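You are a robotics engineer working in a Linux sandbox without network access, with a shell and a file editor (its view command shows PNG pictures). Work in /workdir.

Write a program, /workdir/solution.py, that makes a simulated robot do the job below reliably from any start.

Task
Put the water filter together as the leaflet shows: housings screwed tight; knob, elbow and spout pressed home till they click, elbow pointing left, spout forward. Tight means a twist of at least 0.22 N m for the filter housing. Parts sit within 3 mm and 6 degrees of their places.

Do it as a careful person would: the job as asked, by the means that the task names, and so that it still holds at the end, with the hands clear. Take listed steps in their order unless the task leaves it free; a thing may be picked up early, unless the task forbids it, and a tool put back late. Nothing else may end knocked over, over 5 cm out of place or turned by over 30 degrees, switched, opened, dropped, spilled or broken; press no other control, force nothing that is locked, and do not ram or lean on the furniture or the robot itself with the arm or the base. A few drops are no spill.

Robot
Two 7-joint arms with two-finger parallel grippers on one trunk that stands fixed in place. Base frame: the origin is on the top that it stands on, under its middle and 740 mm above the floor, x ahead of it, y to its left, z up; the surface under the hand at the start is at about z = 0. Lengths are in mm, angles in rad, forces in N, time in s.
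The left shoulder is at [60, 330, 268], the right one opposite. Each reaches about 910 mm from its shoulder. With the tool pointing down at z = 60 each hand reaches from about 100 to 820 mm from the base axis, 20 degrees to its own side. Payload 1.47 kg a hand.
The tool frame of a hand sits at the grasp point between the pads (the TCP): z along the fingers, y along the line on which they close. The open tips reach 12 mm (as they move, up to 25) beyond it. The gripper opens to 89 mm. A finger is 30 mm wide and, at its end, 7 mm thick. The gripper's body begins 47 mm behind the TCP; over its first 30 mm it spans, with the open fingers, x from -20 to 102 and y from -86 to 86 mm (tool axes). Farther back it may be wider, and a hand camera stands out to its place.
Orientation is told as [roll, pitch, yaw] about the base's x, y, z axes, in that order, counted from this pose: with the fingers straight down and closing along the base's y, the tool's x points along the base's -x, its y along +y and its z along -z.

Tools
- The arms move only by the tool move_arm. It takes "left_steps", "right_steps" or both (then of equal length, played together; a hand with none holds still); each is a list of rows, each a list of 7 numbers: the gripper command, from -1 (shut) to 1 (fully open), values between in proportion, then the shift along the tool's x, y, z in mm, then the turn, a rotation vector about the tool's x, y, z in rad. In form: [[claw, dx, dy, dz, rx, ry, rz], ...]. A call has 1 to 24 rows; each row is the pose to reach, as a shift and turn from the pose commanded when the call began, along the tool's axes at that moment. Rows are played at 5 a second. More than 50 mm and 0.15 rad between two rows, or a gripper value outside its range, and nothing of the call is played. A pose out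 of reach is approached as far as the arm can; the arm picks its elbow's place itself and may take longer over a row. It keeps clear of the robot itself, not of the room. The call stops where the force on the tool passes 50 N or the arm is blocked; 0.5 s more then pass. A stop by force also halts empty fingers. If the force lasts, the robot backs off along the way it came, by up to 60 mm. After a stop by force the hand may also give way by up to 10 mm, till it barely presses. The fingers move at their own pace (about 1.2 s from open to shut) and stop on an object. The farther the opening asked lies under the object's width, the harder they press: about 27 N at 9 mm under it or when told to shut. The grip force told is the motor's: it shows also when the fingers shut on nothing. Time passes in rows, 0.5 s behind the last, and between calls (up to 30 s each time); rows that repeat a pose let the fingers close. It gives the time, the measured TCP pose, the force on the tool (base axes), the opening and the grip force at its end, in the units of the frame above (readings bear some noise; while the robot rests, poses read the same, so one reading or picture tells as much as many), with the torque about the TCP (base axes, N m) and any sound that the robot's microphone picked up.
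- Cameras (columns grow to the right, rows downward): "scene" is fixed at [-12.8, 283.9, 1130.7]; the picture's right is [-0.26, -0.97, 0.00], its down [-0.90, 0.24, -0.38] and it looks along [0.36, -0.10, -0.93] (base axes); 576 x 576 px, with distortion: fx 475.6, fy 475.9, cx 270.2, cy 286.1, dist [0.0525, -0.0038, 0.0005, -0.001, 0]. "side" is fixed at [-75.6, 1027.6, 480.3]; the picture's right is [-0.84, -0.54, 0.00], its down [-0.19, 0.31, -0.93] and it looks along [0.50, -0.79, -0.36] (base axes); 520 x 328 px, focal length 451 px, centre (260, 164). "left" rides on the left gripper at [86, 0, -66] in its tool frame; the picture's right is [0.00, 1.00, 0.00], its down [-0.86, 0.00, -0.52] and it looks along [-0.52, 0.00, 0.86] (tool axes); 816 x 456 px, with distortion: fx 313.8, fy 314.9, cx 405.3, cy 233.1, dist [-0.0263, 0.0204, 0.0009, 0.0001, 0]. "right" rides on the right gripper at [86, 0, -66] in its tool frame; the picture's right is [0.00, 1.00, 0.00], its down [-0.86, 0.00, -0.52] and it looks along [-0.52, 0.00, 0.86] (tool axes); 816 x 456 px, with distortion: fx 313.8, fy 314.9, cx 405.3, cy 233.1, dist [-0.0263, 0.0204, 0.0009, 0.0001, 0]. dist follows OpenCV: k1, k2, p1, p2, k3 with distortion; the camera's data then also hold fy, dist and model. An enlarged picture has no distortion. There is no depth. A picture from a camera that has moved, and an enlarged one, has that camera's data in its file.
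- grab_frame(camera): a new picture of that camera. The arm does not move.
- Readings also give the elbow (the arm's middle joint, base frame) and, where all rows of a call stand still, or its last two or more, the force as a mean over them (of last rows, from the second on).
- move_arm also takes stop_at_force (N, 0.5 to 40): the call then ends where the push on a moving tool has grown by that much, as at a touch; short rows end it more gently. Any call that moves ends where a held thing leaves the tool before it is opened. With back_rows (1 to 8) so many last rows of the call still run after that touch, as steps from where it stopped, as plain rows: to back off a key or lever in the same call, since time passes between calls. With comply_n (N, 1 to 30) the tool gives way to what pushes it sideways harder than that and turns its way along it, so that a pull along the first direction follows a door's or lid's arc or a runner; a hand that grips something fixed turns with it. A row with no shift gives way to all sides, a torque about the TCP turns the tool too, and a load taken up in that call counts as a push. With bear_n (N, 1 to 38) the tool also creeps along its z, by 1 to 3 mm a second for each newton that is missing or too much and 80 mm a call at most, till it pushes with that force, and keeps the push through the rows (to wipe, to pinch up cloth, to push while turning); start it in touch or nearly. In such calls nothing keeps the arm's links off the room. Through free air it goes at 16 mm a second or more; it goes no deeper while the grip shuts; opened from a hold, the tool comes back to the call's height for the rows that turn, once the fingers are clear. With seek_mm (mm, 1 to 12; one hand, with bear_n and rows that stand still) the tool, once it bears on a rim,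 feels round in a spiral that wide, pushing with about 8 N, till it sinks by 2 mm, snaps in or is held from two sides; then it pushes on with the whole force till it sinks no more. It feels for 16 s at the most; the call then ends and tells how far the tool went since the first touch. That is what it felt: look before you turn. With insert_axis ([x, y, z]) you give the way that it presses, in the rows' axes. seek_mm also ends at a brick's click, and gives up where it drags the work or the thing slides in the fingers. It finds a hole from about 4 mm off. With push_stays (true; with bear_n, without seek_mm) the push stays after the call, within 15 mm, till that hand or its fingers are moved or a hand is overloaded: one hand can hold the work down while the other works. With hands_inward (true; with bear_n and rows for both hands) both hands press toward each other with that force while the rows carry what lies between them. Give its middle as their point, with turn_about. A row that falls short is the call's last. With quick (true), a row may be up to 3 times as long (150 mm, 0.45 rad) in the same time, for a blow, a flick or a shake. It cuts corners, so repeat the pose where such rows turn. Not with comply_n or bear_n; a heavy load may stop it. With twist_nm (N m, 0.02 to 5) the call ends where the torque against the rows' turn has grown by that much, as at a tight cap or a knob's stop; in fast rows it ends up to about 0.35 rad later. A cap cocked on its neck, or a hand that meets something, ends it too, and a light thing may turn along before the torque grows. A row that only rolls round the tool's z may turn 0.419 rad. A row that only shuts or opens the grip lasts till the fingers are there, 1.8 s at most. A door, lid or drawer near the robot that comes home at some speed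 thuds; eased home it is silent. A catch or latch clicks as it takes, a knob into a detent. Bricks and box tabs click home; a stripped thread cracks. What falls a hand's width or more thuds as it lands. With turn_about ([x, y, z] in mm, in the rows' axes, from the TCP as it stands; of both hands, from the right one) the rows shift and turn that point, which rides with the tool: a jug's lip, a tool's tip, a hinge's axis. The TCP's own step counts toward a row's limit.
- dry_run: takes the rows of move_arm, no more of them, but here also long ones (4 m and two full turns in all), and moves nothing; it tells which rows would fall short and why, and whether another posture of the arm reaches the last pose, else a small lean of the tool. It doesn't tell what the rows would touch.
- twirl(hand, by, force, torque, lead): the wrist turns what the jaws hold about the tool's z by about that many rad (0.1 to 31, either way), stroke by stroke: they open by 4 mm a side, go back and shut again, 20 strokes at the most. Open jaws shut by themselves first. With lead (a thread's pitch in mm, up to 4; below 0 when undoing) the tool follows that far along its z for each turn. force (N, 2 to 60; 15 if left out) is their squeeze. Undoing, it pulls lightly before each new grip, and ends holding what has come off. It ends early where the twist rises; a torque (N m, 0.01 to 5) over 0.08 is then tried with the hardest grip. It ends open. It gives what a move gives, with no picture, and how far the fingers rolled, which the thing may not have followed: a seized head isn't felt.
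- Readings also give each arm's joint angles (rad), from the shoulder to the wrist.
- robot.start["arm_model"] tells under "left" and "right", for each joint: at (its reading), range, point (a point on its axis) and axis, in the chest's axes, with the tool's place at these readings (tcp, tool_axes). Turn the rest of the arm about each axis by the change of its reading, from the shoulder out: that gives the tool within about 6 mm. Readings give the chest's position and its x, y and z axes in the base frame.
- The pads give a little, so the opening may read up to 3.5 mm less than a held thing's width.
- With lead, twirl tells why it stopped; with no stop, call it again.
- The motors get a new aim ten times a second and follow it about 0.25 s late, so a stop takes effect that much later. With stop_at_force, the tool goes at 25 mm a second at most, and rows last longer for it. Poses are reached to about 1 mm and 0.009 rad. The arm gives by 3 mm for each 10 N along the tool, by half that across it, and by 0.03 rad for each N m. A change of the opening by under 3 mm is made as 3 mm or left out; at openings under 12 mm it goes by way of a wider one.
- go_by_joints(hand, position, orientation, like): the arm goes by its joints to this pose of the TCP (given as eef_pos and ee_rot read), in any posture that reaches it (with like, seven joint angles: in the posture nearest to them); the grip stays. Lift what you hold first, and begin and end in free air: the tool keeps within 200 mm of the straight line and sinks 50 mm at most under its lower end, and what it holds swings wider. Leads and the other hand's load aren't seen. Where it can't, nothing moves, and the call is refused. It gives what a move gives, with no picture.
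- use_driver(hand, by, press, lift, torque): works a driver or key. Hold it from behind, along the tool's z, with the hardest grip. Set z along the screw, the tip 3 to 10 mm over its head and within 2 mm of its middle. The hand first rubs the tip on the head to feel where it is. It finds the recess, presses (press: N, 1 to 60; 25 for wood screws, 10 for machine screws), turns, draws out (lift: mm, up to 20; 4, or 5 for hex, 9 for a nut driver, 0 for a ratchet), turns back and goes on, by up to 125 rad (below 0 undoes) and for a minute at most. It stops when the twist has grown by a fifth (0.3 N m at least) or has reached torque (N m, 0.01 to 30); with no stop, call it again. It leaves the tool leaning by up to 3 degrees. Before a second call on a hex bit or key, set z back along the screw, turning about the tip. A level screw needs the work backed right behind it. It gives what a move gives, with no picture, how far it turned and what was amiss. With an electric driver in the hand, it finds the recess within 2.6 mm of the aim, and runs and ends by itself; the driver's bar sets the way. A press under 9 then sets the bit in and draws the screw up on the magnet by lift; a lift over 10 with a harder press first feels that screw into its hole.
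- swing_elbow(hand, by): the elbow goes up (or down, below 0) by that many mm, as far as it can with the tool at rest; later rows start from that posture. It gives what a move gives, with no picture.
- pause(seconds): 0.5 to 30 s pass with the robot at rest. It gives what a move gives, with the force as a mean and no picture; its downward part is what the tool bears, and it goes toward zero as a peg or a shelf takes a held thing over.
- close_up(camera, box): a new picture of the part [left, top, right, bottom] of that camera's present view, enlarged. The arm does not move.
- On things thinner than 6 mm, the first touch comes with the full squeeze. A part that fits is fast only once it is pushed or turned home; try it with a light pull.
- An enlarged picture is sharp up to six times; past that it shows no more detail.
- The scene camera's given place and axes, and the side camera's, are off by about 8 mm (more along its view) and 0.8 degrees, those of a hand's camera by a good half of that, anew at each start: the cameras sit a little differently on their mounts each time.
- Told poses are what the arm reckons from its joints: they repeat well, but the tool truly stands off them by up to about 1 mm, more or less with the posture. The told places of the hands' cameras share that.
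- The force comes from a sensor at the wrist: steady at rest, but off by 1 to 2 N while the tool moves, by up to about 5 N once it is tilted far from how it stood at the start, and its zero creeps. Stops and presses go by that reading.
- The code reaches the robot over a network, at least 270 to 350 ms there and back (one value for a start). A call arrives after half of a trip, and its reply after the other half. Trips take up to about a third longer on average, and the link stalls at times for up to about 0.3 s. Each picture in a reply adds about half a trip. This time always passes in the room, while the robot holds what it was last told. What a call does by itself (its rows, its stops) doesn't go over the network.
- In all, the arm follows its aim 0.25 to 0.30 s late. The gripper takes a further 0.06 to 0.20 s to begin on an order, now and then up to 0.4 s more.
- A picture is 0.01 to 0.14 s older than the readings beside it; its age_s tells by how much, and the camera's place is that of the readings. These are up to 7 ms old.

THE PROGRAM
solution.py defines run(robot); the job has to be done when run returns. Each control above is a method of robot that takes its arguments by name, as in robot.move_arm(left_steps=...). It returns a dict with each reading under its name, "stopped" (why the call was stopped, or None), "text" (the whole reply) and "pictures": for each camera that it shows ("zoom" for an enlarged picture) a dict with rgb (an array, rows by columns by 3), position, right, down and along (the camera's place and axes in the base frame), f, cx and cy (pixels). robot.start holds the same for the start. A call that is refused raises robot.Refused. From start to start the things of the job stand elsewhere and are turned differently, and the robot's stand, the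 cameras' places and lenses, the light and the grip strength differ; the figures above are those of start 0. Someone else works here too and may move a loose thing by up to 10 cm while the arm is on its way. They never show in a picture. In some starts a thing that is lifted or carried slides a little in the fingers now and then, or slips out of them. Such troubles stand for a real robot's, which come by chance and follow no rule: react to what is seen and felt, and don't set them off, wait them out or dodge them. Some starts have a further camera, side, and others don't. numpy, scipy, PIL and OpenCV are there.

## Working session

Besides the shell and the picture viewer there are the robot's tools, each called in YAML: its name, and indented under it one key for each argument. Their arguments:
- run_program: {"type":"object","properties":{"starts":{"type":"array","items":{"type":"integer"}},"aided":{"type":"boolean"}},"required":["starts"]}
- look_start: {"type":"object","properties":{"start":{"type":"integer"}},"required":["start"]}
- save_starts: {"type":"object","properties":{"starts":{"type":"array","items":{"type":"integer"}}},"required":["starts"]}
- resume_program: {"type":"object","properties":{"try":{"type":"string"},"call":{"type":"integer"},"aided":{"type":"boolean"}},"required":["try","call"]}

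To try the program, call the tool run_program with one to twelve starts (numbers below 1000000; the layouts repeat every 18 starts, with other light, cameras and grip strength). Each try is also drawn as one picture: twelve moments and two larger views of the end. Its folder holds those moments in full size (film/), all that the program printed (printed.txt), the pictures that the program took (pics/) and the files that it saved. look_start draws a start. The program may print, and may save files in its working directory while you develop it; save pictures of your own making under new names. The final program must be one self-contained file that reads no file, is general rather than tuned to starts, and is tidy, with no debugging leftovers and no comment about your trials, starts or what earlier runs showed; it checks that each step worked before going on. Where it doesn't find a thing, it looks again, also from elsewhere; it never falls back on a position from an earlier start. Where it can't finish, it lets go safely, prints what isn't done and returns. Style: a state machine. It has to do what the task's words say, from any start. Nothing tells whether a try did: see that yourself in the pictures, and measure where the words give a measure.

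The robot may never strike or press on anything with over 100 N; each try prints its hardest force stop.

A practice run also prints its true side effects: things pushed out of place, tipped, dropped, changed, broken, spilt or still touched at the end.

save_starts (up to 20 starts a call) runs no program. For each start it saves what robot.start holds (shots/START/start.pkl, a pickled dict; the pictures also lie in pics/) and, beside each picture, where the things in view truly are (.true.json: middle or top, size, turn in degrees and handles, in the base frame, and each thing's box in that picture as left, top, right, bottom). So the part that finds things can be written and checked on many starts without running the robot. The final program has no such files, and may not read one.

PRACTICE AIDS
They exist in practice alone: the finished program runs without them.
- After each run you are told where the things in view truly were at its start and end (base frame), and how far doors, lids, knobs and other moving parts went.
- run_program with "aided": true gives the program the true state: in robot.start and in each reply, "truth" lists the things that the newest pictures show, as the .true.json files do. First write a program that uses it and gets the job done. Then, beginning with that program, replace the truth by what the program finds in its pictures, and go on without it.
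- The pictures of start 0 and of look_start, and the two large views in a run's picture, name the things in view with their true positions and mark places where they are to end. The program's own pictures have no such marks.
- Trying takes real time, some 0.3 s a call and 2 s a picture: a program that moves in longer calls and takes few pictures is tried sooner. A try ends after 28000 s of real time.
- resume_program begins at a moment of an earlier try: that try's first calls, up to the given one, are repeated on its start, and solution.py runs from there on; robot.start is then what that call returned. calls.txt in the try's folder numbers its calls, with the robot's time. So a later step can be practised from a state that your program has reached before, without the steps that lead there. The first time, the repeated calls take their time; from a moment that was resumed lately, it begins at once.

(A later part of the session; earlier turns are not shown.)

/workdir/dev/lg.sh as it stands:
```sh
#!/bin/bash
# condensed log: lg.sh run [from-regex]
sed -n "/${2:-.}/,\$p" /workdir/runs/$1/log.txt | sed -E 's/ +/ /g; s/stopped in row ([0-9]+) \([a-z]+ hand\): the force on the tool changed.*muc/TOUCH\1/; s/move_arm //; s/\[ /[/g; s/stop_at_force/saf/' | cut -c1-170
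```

run_program:
  starts: [37,40,56,61,77,83,99,103,108,134,159,178]
  aided: true

```text
start 37: the program ran to its end; ended at 1028 s after 521 calls; force stops 0; side effects: none; picture: runs/027_start37/film.png
truly, at the start (base frame, mm): water filter base middle [375.0, -284.0, 31.0], turned 24.0 degrees; rubber seal middle [140.0, 114.0, 15.0], turned -3.0 degrees; sediment cartridge middle [333.0, -8.0, 47.0], turned -3.0 degrees; rubber seal middle [240.0, 108.0, 15.0], turned -3.0 degrees; carbon cartridge middle [152.0, 46.0, 47.0], turned -108.0 degrees; rubber seal middle [340.0, 102.0, 15.0], turned -3.0 degrees; mineral cartridge middle [233.0, -2.0, 47.0], turned -3.0 degrees; filter housing middle [33.0, -543.0, 28.0], turned -103.0 degrees; filter housing middle [258.0, -577.0, 57.0], turned -6.0 degrees; filter housing middle [357.0, -587.0, 57.0], turned -6.0 degrees; filter spout middle [344.0, -712.0, 88.0], turned -6.0 degrees; inlet elbow middle [247.0, -679.0, 28.0], turned 84.0 degrees; flow knob middle [109.0, -617.0, 13.0], turned 92.0 degrees; water filter leaflet middle [530.0, 97.0, 133.0], turned -87.0 degrees; cartridge tray middle [237.0, 53.0, 6.0], turned -93.0 degrees; checked napkin middle [30.0, -919.0, 17.0], its own corners [[-23.0, -916.0, 25.0], [39.0, -1007.0, 3.0], [6.0, -961.0, 32.0], [-30.0, -808.0, 3.0]], 19% lying open
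truly, at the end (base frame, mm): water filter base middle [376.0, -284.0, 31.0], turned 25.0 degrees; rubber seal middle [140.0, 114.0, 15.0], turned -3.0 degrees; sediment cartridge middle [333.0, -8.0, 47.0], turned -3.0 degrees; rubber seal middle [240.0, 108.0, 15.0], turned -3.0 degrees; carbon cartridge middle [152.0, 46.0, 47.0], turned -108.0 degrees; rubber seal middle [340.0, 102.0, 15.0], turned -3.0 degrees; mineral cartridge middle [233.0, -2.0, 47.0], turned -3.0 degrees; filter housing middle [33.0, -543.0, 28.0], turned -103.0 degrees; filter housing middle [374.0, -528.0, 36.0], turned -35.0 degrees; filter housing middle [469.0, -554.0, 35.0], turned -118.0 degrees; filter spout middle [516.0, -236.0, 117.0], turned 24.0 degrees; inlet elbow middle [271.0, -656.0, 28.0], turned 73.0 degrees; flow knob middle [298.0, -402.0, 12.0], turned 31.0 degrees; cartridge tray middle [237.0, 53.0, 6.0], turned -93.0 degrees; water filter leaflet middle [530.0, 97.0, 133.0], turned -87.0 degrees; housing tray middle [277.0, -608.0, 10.0], turned -95.0 degrees
spou#107 IN; again
spou#122 IN; again
spou#145 IN; again
knob#206 DROP 0.3 [ 208. -525.   92.]
knob#208 carry: dropped
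knob#246 DROP 0.0 [ 198. -528.   60.]
knob#248 carry: dropped
knob#307 DROP 0.9 [ 412. -337.  115.]
knob#309 carry: dropped
knob#342 approach: the knob is not where it was
knob#375 approach: the knob is not where it was
knob#410 approach: the knob is not where it was
knob#437 choose: there is no room to take the knob
knob#467 approach: the knob is not where it was
knob#494 choose: there is no room to take the knob
knob#521 WATCHDOG

start 40: the program ran to its end; ended at 1031 s after 506 calls; force stops 0; side effects: none; picture: runs/027_start40/film.png
truly, at the start (base frame, mm): water filter base middle [431.0, -62.0, 31.0], turned -127.0 degrees; rubber seal middle [239.0, 312.0, 15.0], turned 10.0 degrees; sediment cartridge middle [455.0, 241.0, 47.0], turned 10.0 degrees; rubber seal middle [337.0, 331.0, 15.0], turned 10.0 degrees; carbon cartridge middle [269.0, 229.0, 47.0], turned -8.0 degrees; rubber seal middle [435.0, 349.0, 15.0], turned 10.0 degrees; mineral cartridge middle [357.0, 223.0, 47.0], turned 10.0 degrees; filter housing middle [232.0, -373.0, 32.0], turned -133.0 degrees; filter housing middle [340.0, -325.0, 57.0], turned 0.0 degrees; filter housing middle [440.0, -325.0, 57.0], turned 0.0 degrees; filter spout middle [440.0, -451.0, 88.0], turned 0.0 degrees; inlet elbow middle [340.0, -428.0, 28.0], turned 90.0 degrees; flow knob middle [213.0, -432.0, 13.0], turned -166.0 degrees; cartridge tray middle [347.0, 277.0, 6.0], turned -80.0 degrees; water filter leaflet middle [640.0, 345.0, 133.0], turned -90.0 degrees; housing tray middle [340.0, -380.0, 10.0], turned -90.0 degrees
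truly, at the end (base frame, mm): water filter base middle [431.0, -62.0, 31.0], turned -127.0 degrees; rubber seal middle [239.0, 312.0, 15.0], turned 10.0 degrees; sediment cartridge middle [455.0, 241.0, 47.0], turned 10.0 degrees; rubber seal middle [337.0, 331.0, 15.0], turned 10.0 degrees; carbon cartridge middle [269.0, 229.0, 47.0], turned -8.0 degrees; rubber seal middle [435.0, 349.0, 15.0], turned 10.0 degrees; mineral cartridge middle [357.0, 223.0, 47.0], turned 10.0 degrees; filter housing middle [232.0, -373.0, 32.0], turned -133.0 degrees; filter housing middle [340.0, -325.0, 57.0], turned 0.0 degrees; filter housing middle [440.0, -325.0, 57.0], turned 0.0 degrees; filter spout middle [331.0, -171.0, 117.0], turned -127.0 degrees; inlet elbow middle [340.0, -428.0, 28.0], turned 90.0 degrees; flow knob middle [209.0, -428.0, 13.0], turned -177.0 degrees; water filter leaflet middle [640.0, 345.0, 133.0], turned -90.0 degrees; cartridge tray middle [347.0, 277.0, 6.0], turned -80.0 degrees; checked napkin middle [130.0, -719.0, 17.0], its own corners [[77.0, -716.0, 25.0], [139.0, -807.0, 3.0], [106.0, -761.0, 32.0], [70.0, -608.0, 3.0]], 19% lying open
spou#110 IN; again
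spou#133 IN; again
spou#156 IN; again
knob#203 choose: there is no room to take the knob
knob#229 choose: there is no room to take the knob
knob#255 choose: there is no room to take the knob
knob#281 choose: there is no room to take the knob
knob#307 choose: there is no room to take the knob
knob#354 DROP 0.6 [ 210. -427.  158.]
knob#356 carry: dropped
knob#358 recover: the left arm falls short
knob#385 choose: there is no room to take the knob
knob#411 choose: there is no room to take the knob
knob#437 inspect: the knob is not where it was
knob#506 inspect: the knob is not where it was
knob#506 WATCHDOG

start 56: the program ran to its end; ended at 1003 s after 494 calls; force stops 0; side effects: none; picture: runs/027_start56/film.png
truly, at the start (base frame, mm): water filter base middle [455.0, -240.0, 31.0], turned -174.0 degrees; rubber seal middle [248.0, 102.0, 15.0], turned -2.0 degrees; sediment cartridge middle [445.0, -13.0, 47.0], turned -2.0 degrees; rubber seal middle [348.0, 99.0, 15.0], turned -2.0 degrees; carbon cartridge middle [216.0, -7.0, 47.0], turned -132.0 degrees; rubber seal middle [448.0, 96.0, 15.0], turned -2.0 degrees; mineral cartridge middle [345.0, -10.0, 47.0], turned -2.0 degrees; filter housing middle [103.0, -624.0, 28.0], turned 84.0 degrees; filter housing middle [358.0, -479.0, 57.0], turned 5.0 degrees; filter housing middle [458.0, -469.0, 57.0], turned 5.0 degrees; filter spout middle [469.0, -595.0, 88.0], turned 5.0 degrees; inlet elbow middle [368.0, -582.0, 28.0], turned 95.0 degrees; flow knob middle [239.0, -546.0, 13.0], turned 94.0 degrees; cartridge tray middle [347.0, 45.0, 6.0], turned -92.0 degrees; water filter leaflet middle [643.0, 178.0, 133.0], turned -90.0 degrees; housing tray middle [363.0, -534.0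, 10.0], turned -85.0 degrees
truly, at the end (base frame, mm): water filter base middle [455.0, -240.0, 31.0], turned -174.0 degrees; rubber seal middle [248.0, 102.0, 15.0], turned -2.0 degrees; sediment cartridge middle [445.0, -13.0, 47.0], turned -2.0 degrees; rubber seal middle [540.0, -245.0, 35.0], turned -29.0 degrees; carbon cartridge middle [216.0, -7.0, 47.0], turned -132.0 degrees; rubber seal middle [538.0, -163.0, 27.0], turned 42.0 degrees; mineral cartridge middle [345.0, -10.0, 47.0], turned -2.0 degrees; filter housing middle [103.0, -624.0, 28.0], turned 84.0 degrees; filter housing middle [358.0, -479.0, 57.0], turned 5.0 degrees; filter housing middle [458.0, -469.0, 57.0], turned 5.0 degrees; filter spout middle [469.0, -595.0, 88.0], turned 5.0 degrees; inlet elbow middle [420.0, -642.0, 17.0], turned 80.0 degrees; flow knob middle [239.0, -546.0, 13.0], turned 94.0 degrees; housing tray middle [363.0, -534.0, 10.0], turned -85.0 degrees
seal#85 DROP 0.0 [448.  97.  67.]
seal#87 carry: dropped
seal#123 DROP 0.6 [ 501. -109.  117.]
seal#125 carry: dropped
seal#229 DROP 0.0 [348.  99.  68.]
seal#231 carry: dropped
elbo#373 DROP 0.0 [ 368. -574.   74.]
elbo#375 carry: dropped
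elbo#401 inspect: the elbow is not where it was
elbo#422 inspect: the elbow is not where it was
elbo#447 choose: there is no room to take the elbow
elbo#470 choose: there is no room to take the elbow
elbo#494 WATCHDOG

start 61: the program ran to its end; ended at 1012 s after 522 calls; force stops 0; side effects: none; picture: runs/027_start61/film.png
truly, at the start (base frame, mm): water filter base middle [538.0, 7.0, 31.0], turned 22.0 degrees; rubber seal middle [268.0, 423.0, 15.0], turned 0.0 degrees; sediment cartridge middle [468.0, 314.0, 47.0], turned 0.0 degrees; rubber seal middle [368.0, 423.0, 15.0], turned 0.0 degrees; carbon cartridge middle [296.0, 341.0, 47.0], turned -34.0 degrees; rubber seal middle [468.0, 424.0, 15.0], turned 0.0 degrees; mineral cartridge middle [368.0, 314.0, 47.0], turned 0.0 degrees; filter housing middle [271.0, -342.0, 32.0], turned -9.0 degrees; filter housing middle [358.0, -242.0, 57.0], turned 3.0 degrees; filter housing middle [458.0, -237.0, 57.0], turned 3.0 degrees; filter spout middle [464.0, -363.0, 88.0], turned 3.0 degrees; inlet elbow middle [363.0, -346.0, 28.0], turned 93.0 degrees; flow knob middle [66.0, -214.0, 9.0], turned 145.0 degrees; cartridge tray middle [368.0, 369.0, 6.0], turned -90.0 degrees; water filter leaflet middle [642.0, 421.0, 133.0], turned -90.0 degrees; housing tray middle [361.0, -297.0, 10.0], turned -87.0 degrees
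truly, at the end (base frame, mm): water filter base middle [538.0, 7.0, 31.0], turned 22.0 degrees; rubber seal middle [454.0, -11.0, 35.0], turned 33.0 degrees; sediment cartridge middle [468.0, 314.0, 47.0], turned 0.0 degrees; rubber seal middle [384.0, 296.0, 33.0], turned 45.0 degrees; carbon cartridge middle [296.0, 341.0, 47.0], turned -34.0 degrees; rubber seal middle [512.0, 250.0, 12.0], turned -176.0 degrees; mineral cartridge middle [368.0, 314.0, 47.0], turned 0.0 degrees; filter housing middle [271.0, -342.0, 32.0], turned -9.0 degrees; filter housing middle [358.0, -242.0, 57.0], turned 3.0 degrees; filter housing middle [458.0, -237.0, 57.0], turned 3.0 degrees; filter spout middle [464.0, -363.0, 88.0], turned 3.0 degrees; inlet elbow middle [352.0, -97.0, 21.0], turned -146.0 degrees; flow knob middle [66.0, -214.0, 9.0], turned 145.0 degrees; cartridge tray middle [368.0, 369.0, 6.0], turned -90.0 degrees; water filter leaflet middle [642.0, 421.0, 133.0], turned -90.0 degrees; housing tray middle [361.0, -297.0, 10.0], turned -87.0 degrees
seal#88 DROP 0.3 [391. 291. 101.]
seal#90 carry: dropped
seal#193 DROP 0.0 [467. 424.  67.]
seal#195 carry: dropped
seal#299 DROP 0.6 [446. 158. 117.]
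seal#301 carry: dropped
elbo#458 DROP 0.6 [ 383. -155.  120.]
elbo#460 carry: dropped
elbo#487 choose: there is no room to take the elbow
elbo#510 choose: there is no room to take the elbow
elbo#522 WATCHDOG

start 77: the program ran to its end; ended at 750 s after 334 calls; force stops 0; side effects: none; picture: runs/027_start77/film.png
truly, at the start (base frame, mm): water filter base middle [486.0, -234.0, 31.0], turned -24.0 degrees; rubber seal middle [262.0, 97.0, 15.0], turned -3.0 degrees; sediment cartridge middle [457.0, -23.0, 47.0], turned -3.0 degrees; rubber seal middle [362.0, 92.0, 15.0], turned -3.0 degrees; carbon cartridge middle [300.0, -7.0, 47.0], turned -92.0 degrees; rubber seal middle [462.0, 87.0, 15.0], turned -3.0 degrees; mineral cartridge middle [357.0, -18.0, 47.0], turned -3.0 degrees; filter housing middle [95.0, -482.0, 28.0], turned -112.0 degrees; filter housing middle [340.0, -525.0, 57.0], turned 0.0 degrees; filter housing middle [440.0, -525.0, 57.0], turned 0.0 degrees; filter spout middle [440.0, -651.0, 88.0], turned 0.0 degrees; inlet elbow middle [340.0, -628.0, 28.0], turned 90.0 degrees; flow knob middle [242.0, -539.0, 13.0], turned -141.0 degrees; water filter leaflet middle [640.0, 145.0, 133.0], turned -90.0 degrees; checked napkin middle [130.0, -919.0, 17.0], its own corners [[77.0, -916.0, 25.0], [139.0, -1007.0, 3.0], [106.0, -961.0, 32.0], [70.0, -808.0, 3.0]], 19% lying open; cartridge tray middle [359.0, 37.0, 6.0], turned -93.0 degrees
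truly, at the end (base frame, mm): water filter base middle [486.0, -234.0, 31.0], turned -24.0 degrees; rubber seal middle [262.0, 97.0, 15.0], turned -3.0 degrees; sediment cartridge middle [457.0, -23.0, 47.0], turned -3.0 degrees; rubber seal middle [362.0, 92.0, 15.0], turned -3.0 degrees; carbon cartridge middle [300.0, -7.0, 47.0], turned -92.0 degrees; rubber seal middle [462.0, 87.0, 15.0], turned -3.0 degrees; mineral cartridge middle [357.0, -18.0, 47.0], turned -3.0 degrees; filter housing middle [95.0, -482.0, 28.0], turned -112.0 degrees; filter housing middle [340.0, -525.0, 57.0], turned 0.0 degrees; filter housing middle [440.0, -525.0, 57.0], turned 0.0 degrees; filter spout middle [467.0, -695.0, 10.0], turned 14.0 degrees; inlet elbow middle [340.0, -628.0, 28.0], turned 90.0 degrees; flow knob middle [242.0, -539.0, 13.0], turned -141.0 degrees; checked napkin middle [130.0, -919.0, 17.0], its own corners [[77.0, -916.0, 25.0], [139.0, -1007.0, 3.0], [106.0, -961.0, 32.0], [70.0, -808.0, 3.0]], 19% lying open
spou#84 DROP 0.0 [ 441. -623.   74.]
spou#86 carry: dropped
spou#108 choose: there is no room to take the spout
spou#127 choose: there is no room to take the spout
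spou#146 choose: there is no room to take the spout
spou#165 choose: there is no room to take the spout
spou#184 choose: there is no room to take the spout
spou#203 choose: there is no room to take the spout
spou#226 approach: the spout is not where it was
spou#247 choose: there is no room to take the spout
spou#267 choose: there is no room to take the spout
spou#287 choose: there is no room to take the spout
spou#307 choose: there is no room to take the spout
spou#331 choose: there is no room to take the spout
spou#331 Not done: spout, carbon cartridge, knob, seal, seal, seal, sediment cartridge, mineral cartridge, ho

start 83: the program ran to its end; ended at 974 s after 437 calls; force stops 0; side effects: none; picture: runs/027_start83/film.png
truly, at the start (base frame, mm): water filter base middle [438.0, -257.0, 31.0], turned -24.0 degrees; rubber seal middle [155.0, 99.0, 15.0], turned 1.0 degrees; sediment cartridge middle [356.0, -9.0, 47.0], turned 1.0 degrees; rubber seal middle [255.0, 100.0, 15.0], turned 1.0 degrees; carbon cartridge middle [129.0, 32.0, 47.0], turned -106.0 degrees; rubber seal middle [355.0, 101.0, 15.0], turned 1.0 degrees; mineral cartridge middle [256.0, -10.0, 47.0], turned 1.0 degrees; filter housing middle [170.0, -582.0, 32.0], turned -28.0 degrees; filter housing middle [237.0, -508.0, 57.0], turned 8.0 degrees; filter housing middle [336.0, -494.0, 57.0], turned 8.0 degrees; filter spout middle [354.0, -619.0, 88.0], turned 8.0 degrees; inlet elbow middle [252.0, -611.0, 28.0], turned 98.0 degrees; flow knob middle [198.0, -619.0, 13.0], turned -74.0 degrees; water filter leaflet middle [540.0, 145.0, 133.0], turned -90.0 degrees; cartridge tray middle [256.0, 45.0, 6.0], turned -89.0 degrees; checked napkin middle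 [30.0, -919.0, 17.0], its own corners [[-23.0, -916.0, 25.0], [39.0, -1007.0, 3.0], [6.0, -961.0, 32.0], [-30.0, -808.0, 3.0]], 19% lying open
truly, at the end (base frame, mm): water filter base middle [422.0, -257.0, 31.0], turned -24.0 degrees; rubber seal middle [155.0, 99.0, 15.0], turned 1.0 degrees; sediment cartridge middle [356.0, -9.0, 47.0], turned 1.0 degrees; rubber seal middle [255.0, 100.0, 15.0], turned 1.0 degrees; carbon cartridge middle [129.0, 32.0, 47.0], turned -106.0 degrees; rubber seal middle [355.0, 101.0, 15.0], turned 1.0 degrees; mineral cartridge middle [256.0, -10.0, 47.0], turned 1.0 degrees; filter housing middle [170.0, -582.0, 32.0], turned -28.0 degrees; filter housing middle [237.0, -508.0, 57.0], turned 8.0 degrees; filter housing middle [336.0, -494.0, 57.0], turned 8.0 degrees; filter spout middle [332.0, -540.0, 87.0], turned 175.0 degrees; inlet elbow middle [252.0, -611.0, 28.0], turned 98.0 degrees; flow knob middle [198.0, -619.0, 13.0], turned -74.0 degrees; checked napkin middle [30.0, -919.0, 17.0], its own corners [[-23.0, -916.0, 25.0], [39.0, -1007.0, 3.0], [6.0, -961.0, 32.0], [-30.0, -808.0, 3.0]], 19% lying open; housing tray middle [245.0, -563.0, 10.0], turned -82.0 degrees
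spou#102 DROP 0.6 [ 476. -419.  120.]
spou#104 carry: dropped
spou#170 DROP 0.0 [ 347. -592.   75.]
spou#172 carry: dropped
spou#194 choose: there is no room to take the spout
spou#210 approach: the spout is not where it was
spou#232 choose: there is no room to take the spout
spou#255 choose: there is no room to take the spout
spou#277 choose: there is no room to take the spout
spou#297 choose: there is no room to take the spout
spou#319 choose: there is no room to take the spout
spou#342 choose: there is no room to take the spout
spou#367 approach: the spout is not where it was
spou#394 approach: the spout is not where it was
spou#415 choose: there is no room to take the spout
spou#436 choose: there is no room to take the spout
spou#436 Not done: spout, carbon cartridge, knob, seal, seal, seal, sediment cartridge, mineral cartridge, ho

start 99: the program ran to its end; ended at 949 s after 436 calls; force stops 0; side effects: bt napkin was pushed out of place; picture: runs/027_start99/film.png
truly, at the start (base frame, mm): water filter base middle [501.0, -9.0, 31.0], turned -161.0 degrees; rubber seal middle [250.0, 452.0, 15.0], turned -8.0 degrees; sediment cartridge middle [433.0, 316.0, 47.0], turned -8.0 degrees; rubber seal middle [349.0, 438.0, 15.0], turned -8.0 degrees; carbon cartridge middle [275.0, 337.0, 47.0], turned -13.0 degrees; rubber seal middle [448.0, 425.0, 15.0], turned -8.0 degrees; mineral cartridge middle [334.0, 330.0, 47.0], turned -8.0 degrees; filter housing middle [221.0, -226.0, 57.0], turned 3.0 degrees; filter housing middle [321.0, -222.0, 57.0], turned 3.0 degrees; filter housing middle [421.0, -217.0, 57.0], turned 3.0 degrees; filter spout middle [427.0, -343.0, 88.0], turned 3.0 degrees; inlet elbow middle [326.0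, -325.0, 28.0], turned 93.0 degrees; flow knob middle [280.0, -325.0, 13.0], turned -7.0 degrees; housing tray middle [324.0, -277.0, 10.0], turned -87.0 degrees; cartridge tray middle [341.0, 384.0, 6.0], turned -98.0 degrees; water filter leaflet middle [640.0, 445.0, 133.0], turned -90.0 degrees
truly, at the end (base frame, mm): water filter base middle [501.0, -9.0, 31.0], turned -161.0 degrees; rubber seal middle [250.0, 452.0, 15.0], turned -8.0 degrees; sediment cartridge middle [433.0, 316.0, 47.0], turned -8.0 degrees; rubber seal middle [349.0, 438.0, 15.0], turned -8.0 degrees; carbon cartridge middle [275.0, 337.0, 47.0], turned -13.0 degrees; rubber seal middle [448.0, 425.0, 15.0], turned -8.0 degrees; mineral cartridge middle [334.0, 330.0, 47.0], turned -8.0 degrees; filter housing middle [221.0, -226.0, 57.0], turned 3.0 degrees; filter housing middle [321.0, -222.0, 57.0], turned 3.0 degrees; filter housing middle [421.0, -217.0, 57.0], turned 3.0 degrees; filter spout middle [451.0, 41.0, 28.0], turned -132.0 degrees; inlet elbow middle [326.0, -325.0, 28.0], turned 93.0 degrees; flow knob middle [280.0, -325.0, 13.0], turned -7.0 degrees; checked napkin middle [219.0, -635.0, 14.0], its own corners [[122.0, -615.0, 5.0], [241.0, -724.0, 3.0], [281.0, -667.0, 29.0], [109.0, -578.0, 1.0]], 26% lying open
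spou#102 IN; again
spou#117 IN; again
spou#132 IN; again
spou#157 release: the right arm falls short
spou#179 inspect: the spout is not where it was
spou#197 approach: the spout is not where it was
spou#217 inspect: the spout is not where it was
spou#240 choose: there is no room to take the spout
spou#263 choose: there is no room to take the spout
spou#286 choose: there is no room to take the spout
spou#308 choose: there is no room to take the spout
spou#330 inspect: the spout is not where it was
spou#352 choose: there is no room to take the spout
spou#374 choose: there is no room to take the spout
spou#403 choose: there is no room to take the spout
spou#432 choose: there is no room to take the spout
spou#432 Not done: spout, housing, mineral cartridge, knob, seal, seal, seal, sediment cartridge, carbon cart

start 103: the program ran to its end; ended at 1005 s after 560 calls; force stops 0; side effects: none; picture: runs/027_start103/film.png
truly, at the start (base frame, mm): water filter base middle [528.0, -262.0, 31.0], turned -164.0 degrees; rubber seal middle [259.0, 113.0, 15.0], turned -6.0 degrees; sediment cartridge middle [447.0, -16.0, 47.0], turned -6.0 degrees; rubber seal middle [359.0, 103.0, 15.0], turned -6.0 degrees; carbon cartridge middle [163.0, -25.0, 43.0], turned -6.0 degrees; rubber seal middle [458.0, 93.0, 15.0], turned -6.0 degrees; mineral cartridge middle [348.0, -6.0, 47.0], turned -6.0 degrees; filter housing middle [97.0, -551.0, 28.0], turned -89.0 degrees; filter housing middle [357.0, -498.0, 57.0], turned 3.0 degrees; filter housing middle [457.0, -492.0, 57.0], turned 3.0 degrees; filter spout middle [463.0, -618.0, 88.0], turned 3.0 degrees; inlet elbow middle [363.0, -601.0, 28.0], turned 93.0 degrees; flow knob middle [237.0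, -595.0, 13.0], turned 70.0 degrees; housing tray middle [360.0, -552.0, 10.0], turned -87.0 degrees; cartridge tray middle [353.0, 48.0, 6.0], turned -96.0 degrees; water filter leaflet middle [640.0, 145.0, 133.0], turned -90.0 degrees
truly, at the end (base frame, mm): water filter base middle [512.0, -262.0, 31.0], turned -165.0 degrees; rubber seal middle [259.0, 113.0, 15.0], turned -6.0 degrees; sediment cartridge middle [447.0, -16.0, 47.0], turned -6.0 degrees; rubber seal middle [359.0, 103.0, 15.0], turned -6.0 degrees; carbon cartridge middle [163.0, -25.0, 43.0], turned -6.0 degrees; rubber seal middle [458.0, 93.0, 15.0], turned -6.0 degrees; mineral cartridge middle [292.0, -111.0, 19.0], turned -44.0 degrees; filter housing middle [97.0, -551.0, 28.0], turned -89.0 degrees; filter housing middle [348.0, -388.0, 28.0], turned 64.0 degrees; filter housing middle [597.0, -254.0, 96.0], turned -31.0 degrees; filter spout middle [365.0, -288.0, 117.0], turned -163.0 degrees; inlet elbow middle [363.0, -601.0, 28.0], turned 93.0 degrees; flow knob middle [237.0, -595.0, 13.0], turned 70.0 degrees; cartridge tray middle [353.0, 48.0, 6.0], turned -96.0 degrees
spou#128 IN; again
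spou#143 IN; again
spou#158 IN; again
spou#188 verify: the spout is not where it was
hous#319 DROP 0.9 [ 583. -276.  194.]
hous#321 carry: dropped
hous#345 DROP 0.3 [ 429. -422.  117.]
hous#347 carry: dropped
hous#383 DROP 0.0 [ 690. -424.   83.]
hous#385 carry: dropped
hous#426 HOUSING SET
mine#439 DROP 0.3 [372. -94.  96.]
mine#441 carry: dropped
mine#467 DROP 0.3 [ 390. -158.   93.]
mine#469 carry: dropped
mine#506 DROP 0.6 [ 427. -245.  106.]
mine#508 carry: dropped
mine#544 DROP 0.0 [ 409. -149.   71.]
mine#546 carry: dropped
mine#559 WATCHDOG

start 108: the program ran to its end; ended at 934 s after 423 calls; force stops 0; side effects: none; picture: runs/027_start108/film.png
truly, at the start (base frame, mm): water filter base middle [492.0, 80.0, 31.0], turned 93.0 degrees; rubber seal middle [234.0, 473.0, 15.0], turned 0.0 degrees; sediment cartridge middle [434.0, 364.0, 47.0], turned 0.0 degrees; rubber seal middle [334.0, 473.0, 15.0], turned 0.0 degrees; carbon cartridge middle [269.0, 348.0, 47.0], turned -118.0 degrees; rubber seal middle [434.0, 474.0, 15.0], turned 0.0 degrees; mineral cartridge middle [334.0, 364.0, 47.0], turned 0.0 degrees; filter housing middle [265.0, -288.0, 32.0], turned -20.0 degrees; filter housing middle [354.0, -187.0, 57.0], turned -1.0 degrees; filter housing middle [454.0, -189.0, 57.0], turned -1.0 degrees; filter spout middle [451.0, -315.0, 88.0], turned -2.0 degrees; inlet elbow middle [351.0, -290.0, 28.0], turned 89.0 degrees; flow knob middle [89.0, -187.0, 9.0], turned 145.0 degrees; housing tray middle [353.0, -242.0, 10.0], turned -91.0 degrees; cartridge tray middle [334.0, 419.0, 6.0], turned -90.0 degrees; water filter leaflet middle [630.0, 507.0, 133.0], turned -88.0 degrees
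truly, at the end (base frame, mm): water filter base middle [492.0, 80.0, 31.0], turned 93.0 degrees; rubber seal middle [234.0, 473.0, 15.0], turned 0.0 degrees; sediment cartridge middle [434.0, 364.0, 47.0], turned 0.0 degrees; rubber seal middle [334.0, 473.0, 15.0], turned 0.0 degrees; carbon cartridge middle [269.0, 348.0, 47.0], turned -118.0 degrees; rubber seal middle [434.0, 474.0, 15.0], turned 0.0 degrees; mineral cartridge middle [334.0, 364.0, 47.0], turned 0.0 degrees; filter housing middle [265.0, -288.0, 32.0], turned -20.0 degrees; filter housing middle [354.0, -187.0, 57.0], turned -1.0 degrees; filter housing middle [454.0, -189.0, 57.0], turned -1.0 degrees; filter spout middle [451.0, -315.0, 88.0], turned -2.0 degrees; inlet elbow middle [321.0, -229.0, 13.0], turned 12.0 degrees; flow knob middle [89.0, -187.0, 9.0], turned 145.0 degrees; checked napkin middle [130.0, -569.0, 17.0], its own corners [[77.0, -566.0, 25.0], [139.0, -657.0, 3.0], [106.0, -611.0, 32.0], [70.0, -458.0, 3.0]], 19% lying open
elbo#86 DROP 0.0 [ 351. -281.   74.]
elbo#88 carry: dropped
elbo#115 choose: there is no room to take the elbow
elbo#142 choose: there is no room to take the elbow
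elbo#169 choose: there is no room to take the elbow
elbo#196 choose: there is no room to take the elbow
elbo#224 choose: there is no room to take the elbow
elbo#291 approach: the elbow is not where it was
elbo#319 choose: there is no room to take the elbow
elbo#346 choose: there is no room to take the elbow
elbo#370 choose: there is no room to take the elbow
elbo#395 choose: there is no room to take the elbow
elbo#420 choose: there is no room to take the elbow
elbo#420 Not done: elbow, spout, knob, seal, seal, seal, sediment cartridge, carbon cartridge, mineral cartri

start 134: the program ran to its end; ended at 1018 s after 414 calls; force stops 0; side effects: none; picture: runs/027_start134/film.png
truly, at the start (base frame, mm): water filter base middle [497.0, -94.0, 31.0], turned 159.0 degrees; rubber seal middle [238.0, 329.0, 15.0], turned 8.0 degrees; sediment cartridge middle [452.0, 250.0, 47.0], turned 8.0 degrees; rubber seal middle [337.0, 344.0, 15.0], turned 8.0 degrees; carbon cartridge middle [244.0, 259.0, 47.0], turned 36.0 degrees; rubber seal middle [436.0, 358.0, 15.0], turned 8.0 degrees; mineral cartridge middle [353.0, 235.0, 47.0], turned 8.0 degrees; filter housing middle [243.0, -288.0, 57.0], turned -70.0 degrees; filter housing middle [354.0, -346.0, 57.0], turned -13.0 degrees; filter housing middle [452.0, -368.0, 57.0], turned -13.0 degrees; filter spout middle [424.0, -491.0, 88.0], turned -13.0 degrees; inlet elbow middle [332.0, -447.0, 28.0], turned 77.0 degrees; flow knob middle [200.0, -395.0, 13.0], turned -107.0 degrees; housing tray middle [342.0, -400.0, 10.0], turned -103.0 degrees; cartridge tray middle [345.0, 290.0, 6.0], turned -82.0 degrees; water filter leaflet middle [643.0, 334.0, 133.0], turned -90.0 degrees
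truly, at the end (base frame, mm): water filter base middle [497.0, -94.0, 31.0], turned 159.0 degrees; rubber seal middle [238.0, 329.0, 15.0], turned 8.0 degrees; sediment cartridge middle [452.0, 250.0, 47.0], turned 8.0 degrees; rubber seal middle [337.0, 344.0, 15.0], turned 8.0 degrees; carbon cartridge middle [244.0, 259.0, 47.0], turned 36.0 degrees; rubber seal middle [436.0, 358.0, 15.0], turned 8.0 degrees; mineral cartridge middle [353.0, 235.0, 47.0], turned 8.0 degrees; filter housing middle [243.0, -288.0, 57.0], turned -70.0 degrees; filter housing middle [354.0, -346.0, 57.0], turned -13.0 degrees; filter housing middle [452.0, -368.0, 57.0], turned -13.0 degrees; filter spout middle [424.0, -491.0, 88.0], turned -13.0 degrees; inlet elbow middle [332.0, -447.0, 28.0], turned 77.0 degrees; flow knob middle [462.0, -62.0, 41.0], turned 157.0 degrees; checked napkin middle [130.0, -719.0, 17.0], its own corners [[77.0, -716.0, 25.0], [139.0, -807.0, 3.0], [106.0, -761.0, 32.0], [70.0, -608.0, 3.0]], 19% lying open
knob#133 DROP 0.6 [ 364. -182.  105.]
knob#135 carry: dropped
knob#171 DROP 0.9 [466. -49. 117.]
knob#173 carry: dropped
knob#200 approach: the knob is not where it was
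knob#225 approach: the knob is not where it was
knob#253 approach: the knob is not where it was
knob#281 approach: the knob is not where it was
knob#305 inspect: the knob is not where it was
knob#329 approach: the knob is not where it was
knob#358 approach: the knob is not where it was
knob#414 WATCHDOG

start 159: the program ran to its end; ended at 1037 s after 460 calls; force stops 0; side effects: wf housing1 was dropped, not set down; wf housing0 was dropped, not set down; wf housing2 was dropped, not set down; picture: runs/027_start159/film.png
truly, at the start (base frame, mm): water filter base middle [517.0, -303.0, 31.0], turned -163.0 degrees; rubber seal middle [250.0, 102.0, 15.0], turned -5.0 degrees; sediment cartridge middle [440.0, -23.0, 47.0], turned -5.0 degrees; rubber seal middle [350.0, 94.0, 15.0], turned -5.0 degrees; carbon cartridge middle [243.0, -50.0, 47.0], turned 55.0 degrees; rubber seal middle [449.0, 86.0, 15.0], turned -5.0 degrees; mineral cartridge middle [341.0, -15.0, 47.0], turned -5.0 degrees; filter housing middle [261.0, -612.0, 32.0], turned -29.0 degrees; filter housing middle [354.0, -501.0, 57.0], turned -2.0 degrees; filter housing middle [454.0, -505.0, 57.0], turned -2.0 degrees; filter spout middle [450.0, -631.0, 88.0], turned -2.0 degrees; inlet elbow middle [351.0, -605.0, 28.0], turned 88.0 degrees; flow knob middle [101.0, -609.0, 9.0], turned -12.0 degrees; water filter leaflet middle [640.0, 145.0, 133.0], turned -90.0 degrees; cartridge tray middle [345.0, 39.0, 6.0], turned -95.0 degrees; checked napkin middle [130.0, -919.0, 17.0], its own corners [[77.0, -916.0, 25.0], [139.0, -1007.0, 3.0], [106.0, -961.0, 32.0], [70.0, -808.0, 3.0]], 19% lying open
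truly, at the end (base frame, mm): water filter base middle [517.0, -303.0, 31.0], turned -163.0 degrees; rubber seal middle [250.0, 102.0, 15.0], turned -5.0 degrees; sediment cartridge middle [440.0, -23.0, 47.0], turned -5.0 degrees; rubber seal middle [350.0, 94.0, 15.0], turned -5.0 degrees; carbon cartridge middle [243.0, -50.0, 47.0], turned 55.0 degrees; rubber seal middle [449.0, 86.0, 15.0], turned -5.0 degrees; mineral cartridge middle [341.0, -15.0, 47.0], turned -5.0 degrees; filter housing middle [714.0, -593.0, 28.0], turned -9.0 degrees; filter housing middle [510.0, -366.0, 60.0], turned 104.0 degrees; filter housing middle [528.0, -407.0, 28.0], turned -75.0 degrees; filter spout middle [450.0, -631.0, 88.0], turned -2.0 degrees; inlet elbow middle [351.0, -605.0, 28.0], turned 88.0 degrees; flow knob middle [101.0, -609.0, 9.0], turned -12.0 degrees; housing tray middle [352.0, -556.0, 10.0], turned -92.0 degrees
hous#87 approach: the housing is not where it was
hous#122 DROP 0.9 [ 584. -317.  193.]
hous#124 carry: dropped
hous#155 DROP 0.9 [ 578. -313.  194.]
hous#157 carry: dropped
hous#200 DROP 0.3 [ 345. -564.  125.]
hous#202 carry: dropped
hous#251 DROP 0.3 [ 508. -513.  125.]
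hous#253 carry: dropped
hous#294 choose: there is no room to take the housing
hous#325 choose: there is no room to take the housing
hous#364 choose: there is no room to take the housing
hous#398 inspect: the housing is not where it was
hous#437 choose: there is no room to take the housing
hous#460 inspect: the housing is not where it was
hous#460 WATCHDOG

start 178: the program ran to its end; ended at 1002 s after 504 calls; force stops 0; side effects: wf carbon is still touched; picture: runs/027_start178/film.png
truly, at the start (base frame, mm): water filter base middle [475.0, -44.0, 31.0], turned -173.0 degrees; rubber seal middle [242.0, 410.0, 15.0], turned 4.0 degrees; sediment cartridge middle [449.0, 315.0, 47.0], turned 4.0 degrees; rubber seal middle [342.0, 417.0, 15.0], turned 4.0 degrees; carbon cartridge middle [292.0, 352.0, 47.0], turned 100.0 degrees; rubber seal middle [441.0, 424.0, 15.0], turned 4.0 degrees; mineral cartridge middle [350.0, 308.0, 47.0], turned 4.0 degrees; filter housing middle [276.0, -257.0, 32.0], turned -10.0 degrees; filter housing middle [340.0, -225.0, 57.0], turned 0.0 degrees; filter housing middle [440.0, -225.0, 57.0], turned 0.0 degrees; filter spout middle [440.0, -351.0, 88.0], turned 0.0 degrees; inlet elbow middle [340.0, -328.0, 28.0], turned 90.0 degrees; flow knob middle [152.0, -256.0, 9.0], turned 34.0 degrees; housing tray middle [340.0, -280.0, 10.0], turned -90.0 degrees; cartridge tray middle [346.0, 362.0, 6.0], turned -86.0 degrees
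truly, at the end (base frame, mm): water filter base middle [475.0, -44.0, 31.0], turned -173.0 degrees; rubber seal middle [242.0, 410.0, 15.0], turned 4.0 degrees; sediment cartridge middle [562.0, -48.0, 89.0], turned -57.0 degrees; rubber seal middle [342.0, 417.0, 15.0], turned 4.0 degrees; carbon cartridge middle [477.0, -58.0, 109.0], turned -8.0 degrees; rubber seal middle [441.0, 424.0, 15.0], turned 4.0 degrees; mineral cartridge middle [350.0, 308.0, 47.0], turned 4.0 degrees; filter housing middle [276.0, -257.0, 32.0], turned -10.0 degrees; filter housing middle [340.0, -225.0, 57.0], turned 0.0 degrees; filter housing middle [440.0, -225.0, 57.0], turned 0.0 degrees; filter spout middle [440.0, -351.0, 88.0], turned 0.0 degrees; inlet elbow middle [340.0, -328.0, 28.0], turned 90.0 degrees; flow knob middle [152.0, -256.0, 9.0], turned 34.0 degrees; housing tray middle [340.0, -280.0, 10.0], turned -90.0 degrees; checked napkin middle [130.0, -619.0, 17.0], its own corners [[77.0, -616.0, 25.0], [139.0, -707.0, 3.0], [106.0, -661.0, 32.0], [70.0, -508.0, 3.0]], 19% lying open
sedi#87 DROP 0.3 [483. 206.  96.]
sedi#89 carry: dropped
sedi#125 DROP 0.6 [529.  45. 103.]
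sedi#127 carry: dropped
sedi#160 DROP 0.0 [522.  50.  74.]
sedi#162 carry: dropped
sedi#188 approach: the sediment cartridge is not where it was
sedi#221 carry: stopped (left hand): the held thing left the tool; the commanded pose is now the me
carb#285 DROP 0.0 [292. 351.  60.]
carb#287 carry: dropped
carb#354 DROP 0.0 [291. 351.  58.]
carb#356 carry: dropped
carb#423 DROP 0.0 [292. 349.  59.]
carb#425 carry: dropped
carb#504 WATCHDOG
```

```bash
cd /workdir/dev; for r in ../runs/024_* ../runs/027_*; do r=$(basename $r); ./lg.sh $r | grep -B4 -E "held thing left" | grep -v "^carry\|^grip\|^align" | sed "s/^/$r /" | cut -c1-190; done | grep -v -- '--$' | head -70
```

```text
024_start25  fit 22 find_again m0.84 n84 moved [-1.7 -0.5 2.1] [0.1 0.1 -0. ] -> [467.6 423.6 13.6] [0.1 -0.3 150. ]
024_start25  fit 23 find_again m0.82 n72 moved [-0.3 -0.2 0.9] [-0.2 -0. 0. ] -> [467.3 423.4 14.5] [0.2 -0.2 150. ]
024_start25 [171 t307 cpu51] GRIP left seal
024_start25  #173 {'saf': 6} at [455.8 400.7 40.6] op 20.0 F[-0.1 0.5 0.4] T[-0.09, -0.03, -0.01] 
024_start25  #176 {} at [455. 400.8 95.4] op 0.0 F[-0.2 0.5 0.4] T[-0.09, -0.03, 0.0] stopped in row 2 (left hand): the held thing left the tool; the comman 
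024_start32  fit 36 find_again m0.40 n47 moved [0.2 0.3 0.8] [0.5 -0.1 0. ] -> [240.5 400.4 14.7] [0.1 -0. -120. ]
024_start32 [224 t388 cpu75] GRIP left seal
024_start32  #226 {'saf': 6} at [264.6 389.5 41.8] op 19.8 F[-0.1 -0.9 0.6] T[0.15, -0.04, -0.03] 
024_start32 [229 t396 cpu75] CARRY left seal
024_start32  #230 go_by_joints {} at [391.4 289.9 137.4] op 0.0 F[0.1 -0.5 0.5] T[0.04, -0.01, -0.01] stopped (left hand): the held thing left the tool; the commanded pose 
024_start32  fit 81 find_again m0.00 n0 moved [0. 0. 0.] [0. 0. 0.] -> [505.2 25.8 0. ] [0. 0. -157.3]
024_start32 [571 t957 cpu114] RECOVER left housing
024_start32 [571 t957 cpu114] SURVEY left housing
024_start32  #575 go_by_joints {} at [296.9 536.7 340.9] op 14.7 F[-1.2 -0.4 0.7] T[0.01, -0.17, -0.05] stopped (left hand): the held thing left the tool; the commanded pose ['thud']
024_start32 survey: stopped (left hand): the held thing left the tool; the commanded pose is now the measured one
024_start33  fit 19 find_again m0.79 n69 moved [-0.4 -0.1 0.2] [0.1 0.1 -0. ] -> [448.8 85.9 15.4] [-0.1 -0.3 150. ]
024_start33 [125 t243 cpu46] GRIP right seal
024_start33  #127 {'saf': 6} at [437.5 62.1 41.8] op 20.4 F[0.1 0.2 0.2] T[-0.02, 0.03, -0.01] 
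024_start33 [130 t251 cpu46] CARRY right seal
024_start33  #131 go_by_joints {} at [435.6 62.5 167. ] op 0.0 F[0.3 0.1 0. ] T[-0.02, 0.04, -0.01] stopped (right hand): the held thing left the tool; the commanded pose ['thud']
027_start178  true [549. 105. 19.] y-173.0 t90 d[0.1 0.7 0.6]
027_start178 [215 t437 cpu68] GRIP left sediment cartridge
027_start178  #217 {'saf': 6} at [552.4 76.5 33.8] op 51.9 F[-0.1 0. -0.4] T[0.03, 0.0, 0.0] 
027_start178 [220 t446 cpu68] CARRY left sediment cartridge
027_start178  #221 go_by_joints {} at [523.5 -5.7 160.1] op 0.0 F[0.6 1.8 -0.7] T[-0.24, 0.07, 0.01] stopped (left hand): the held thing left the tool; the commanded pose 
```

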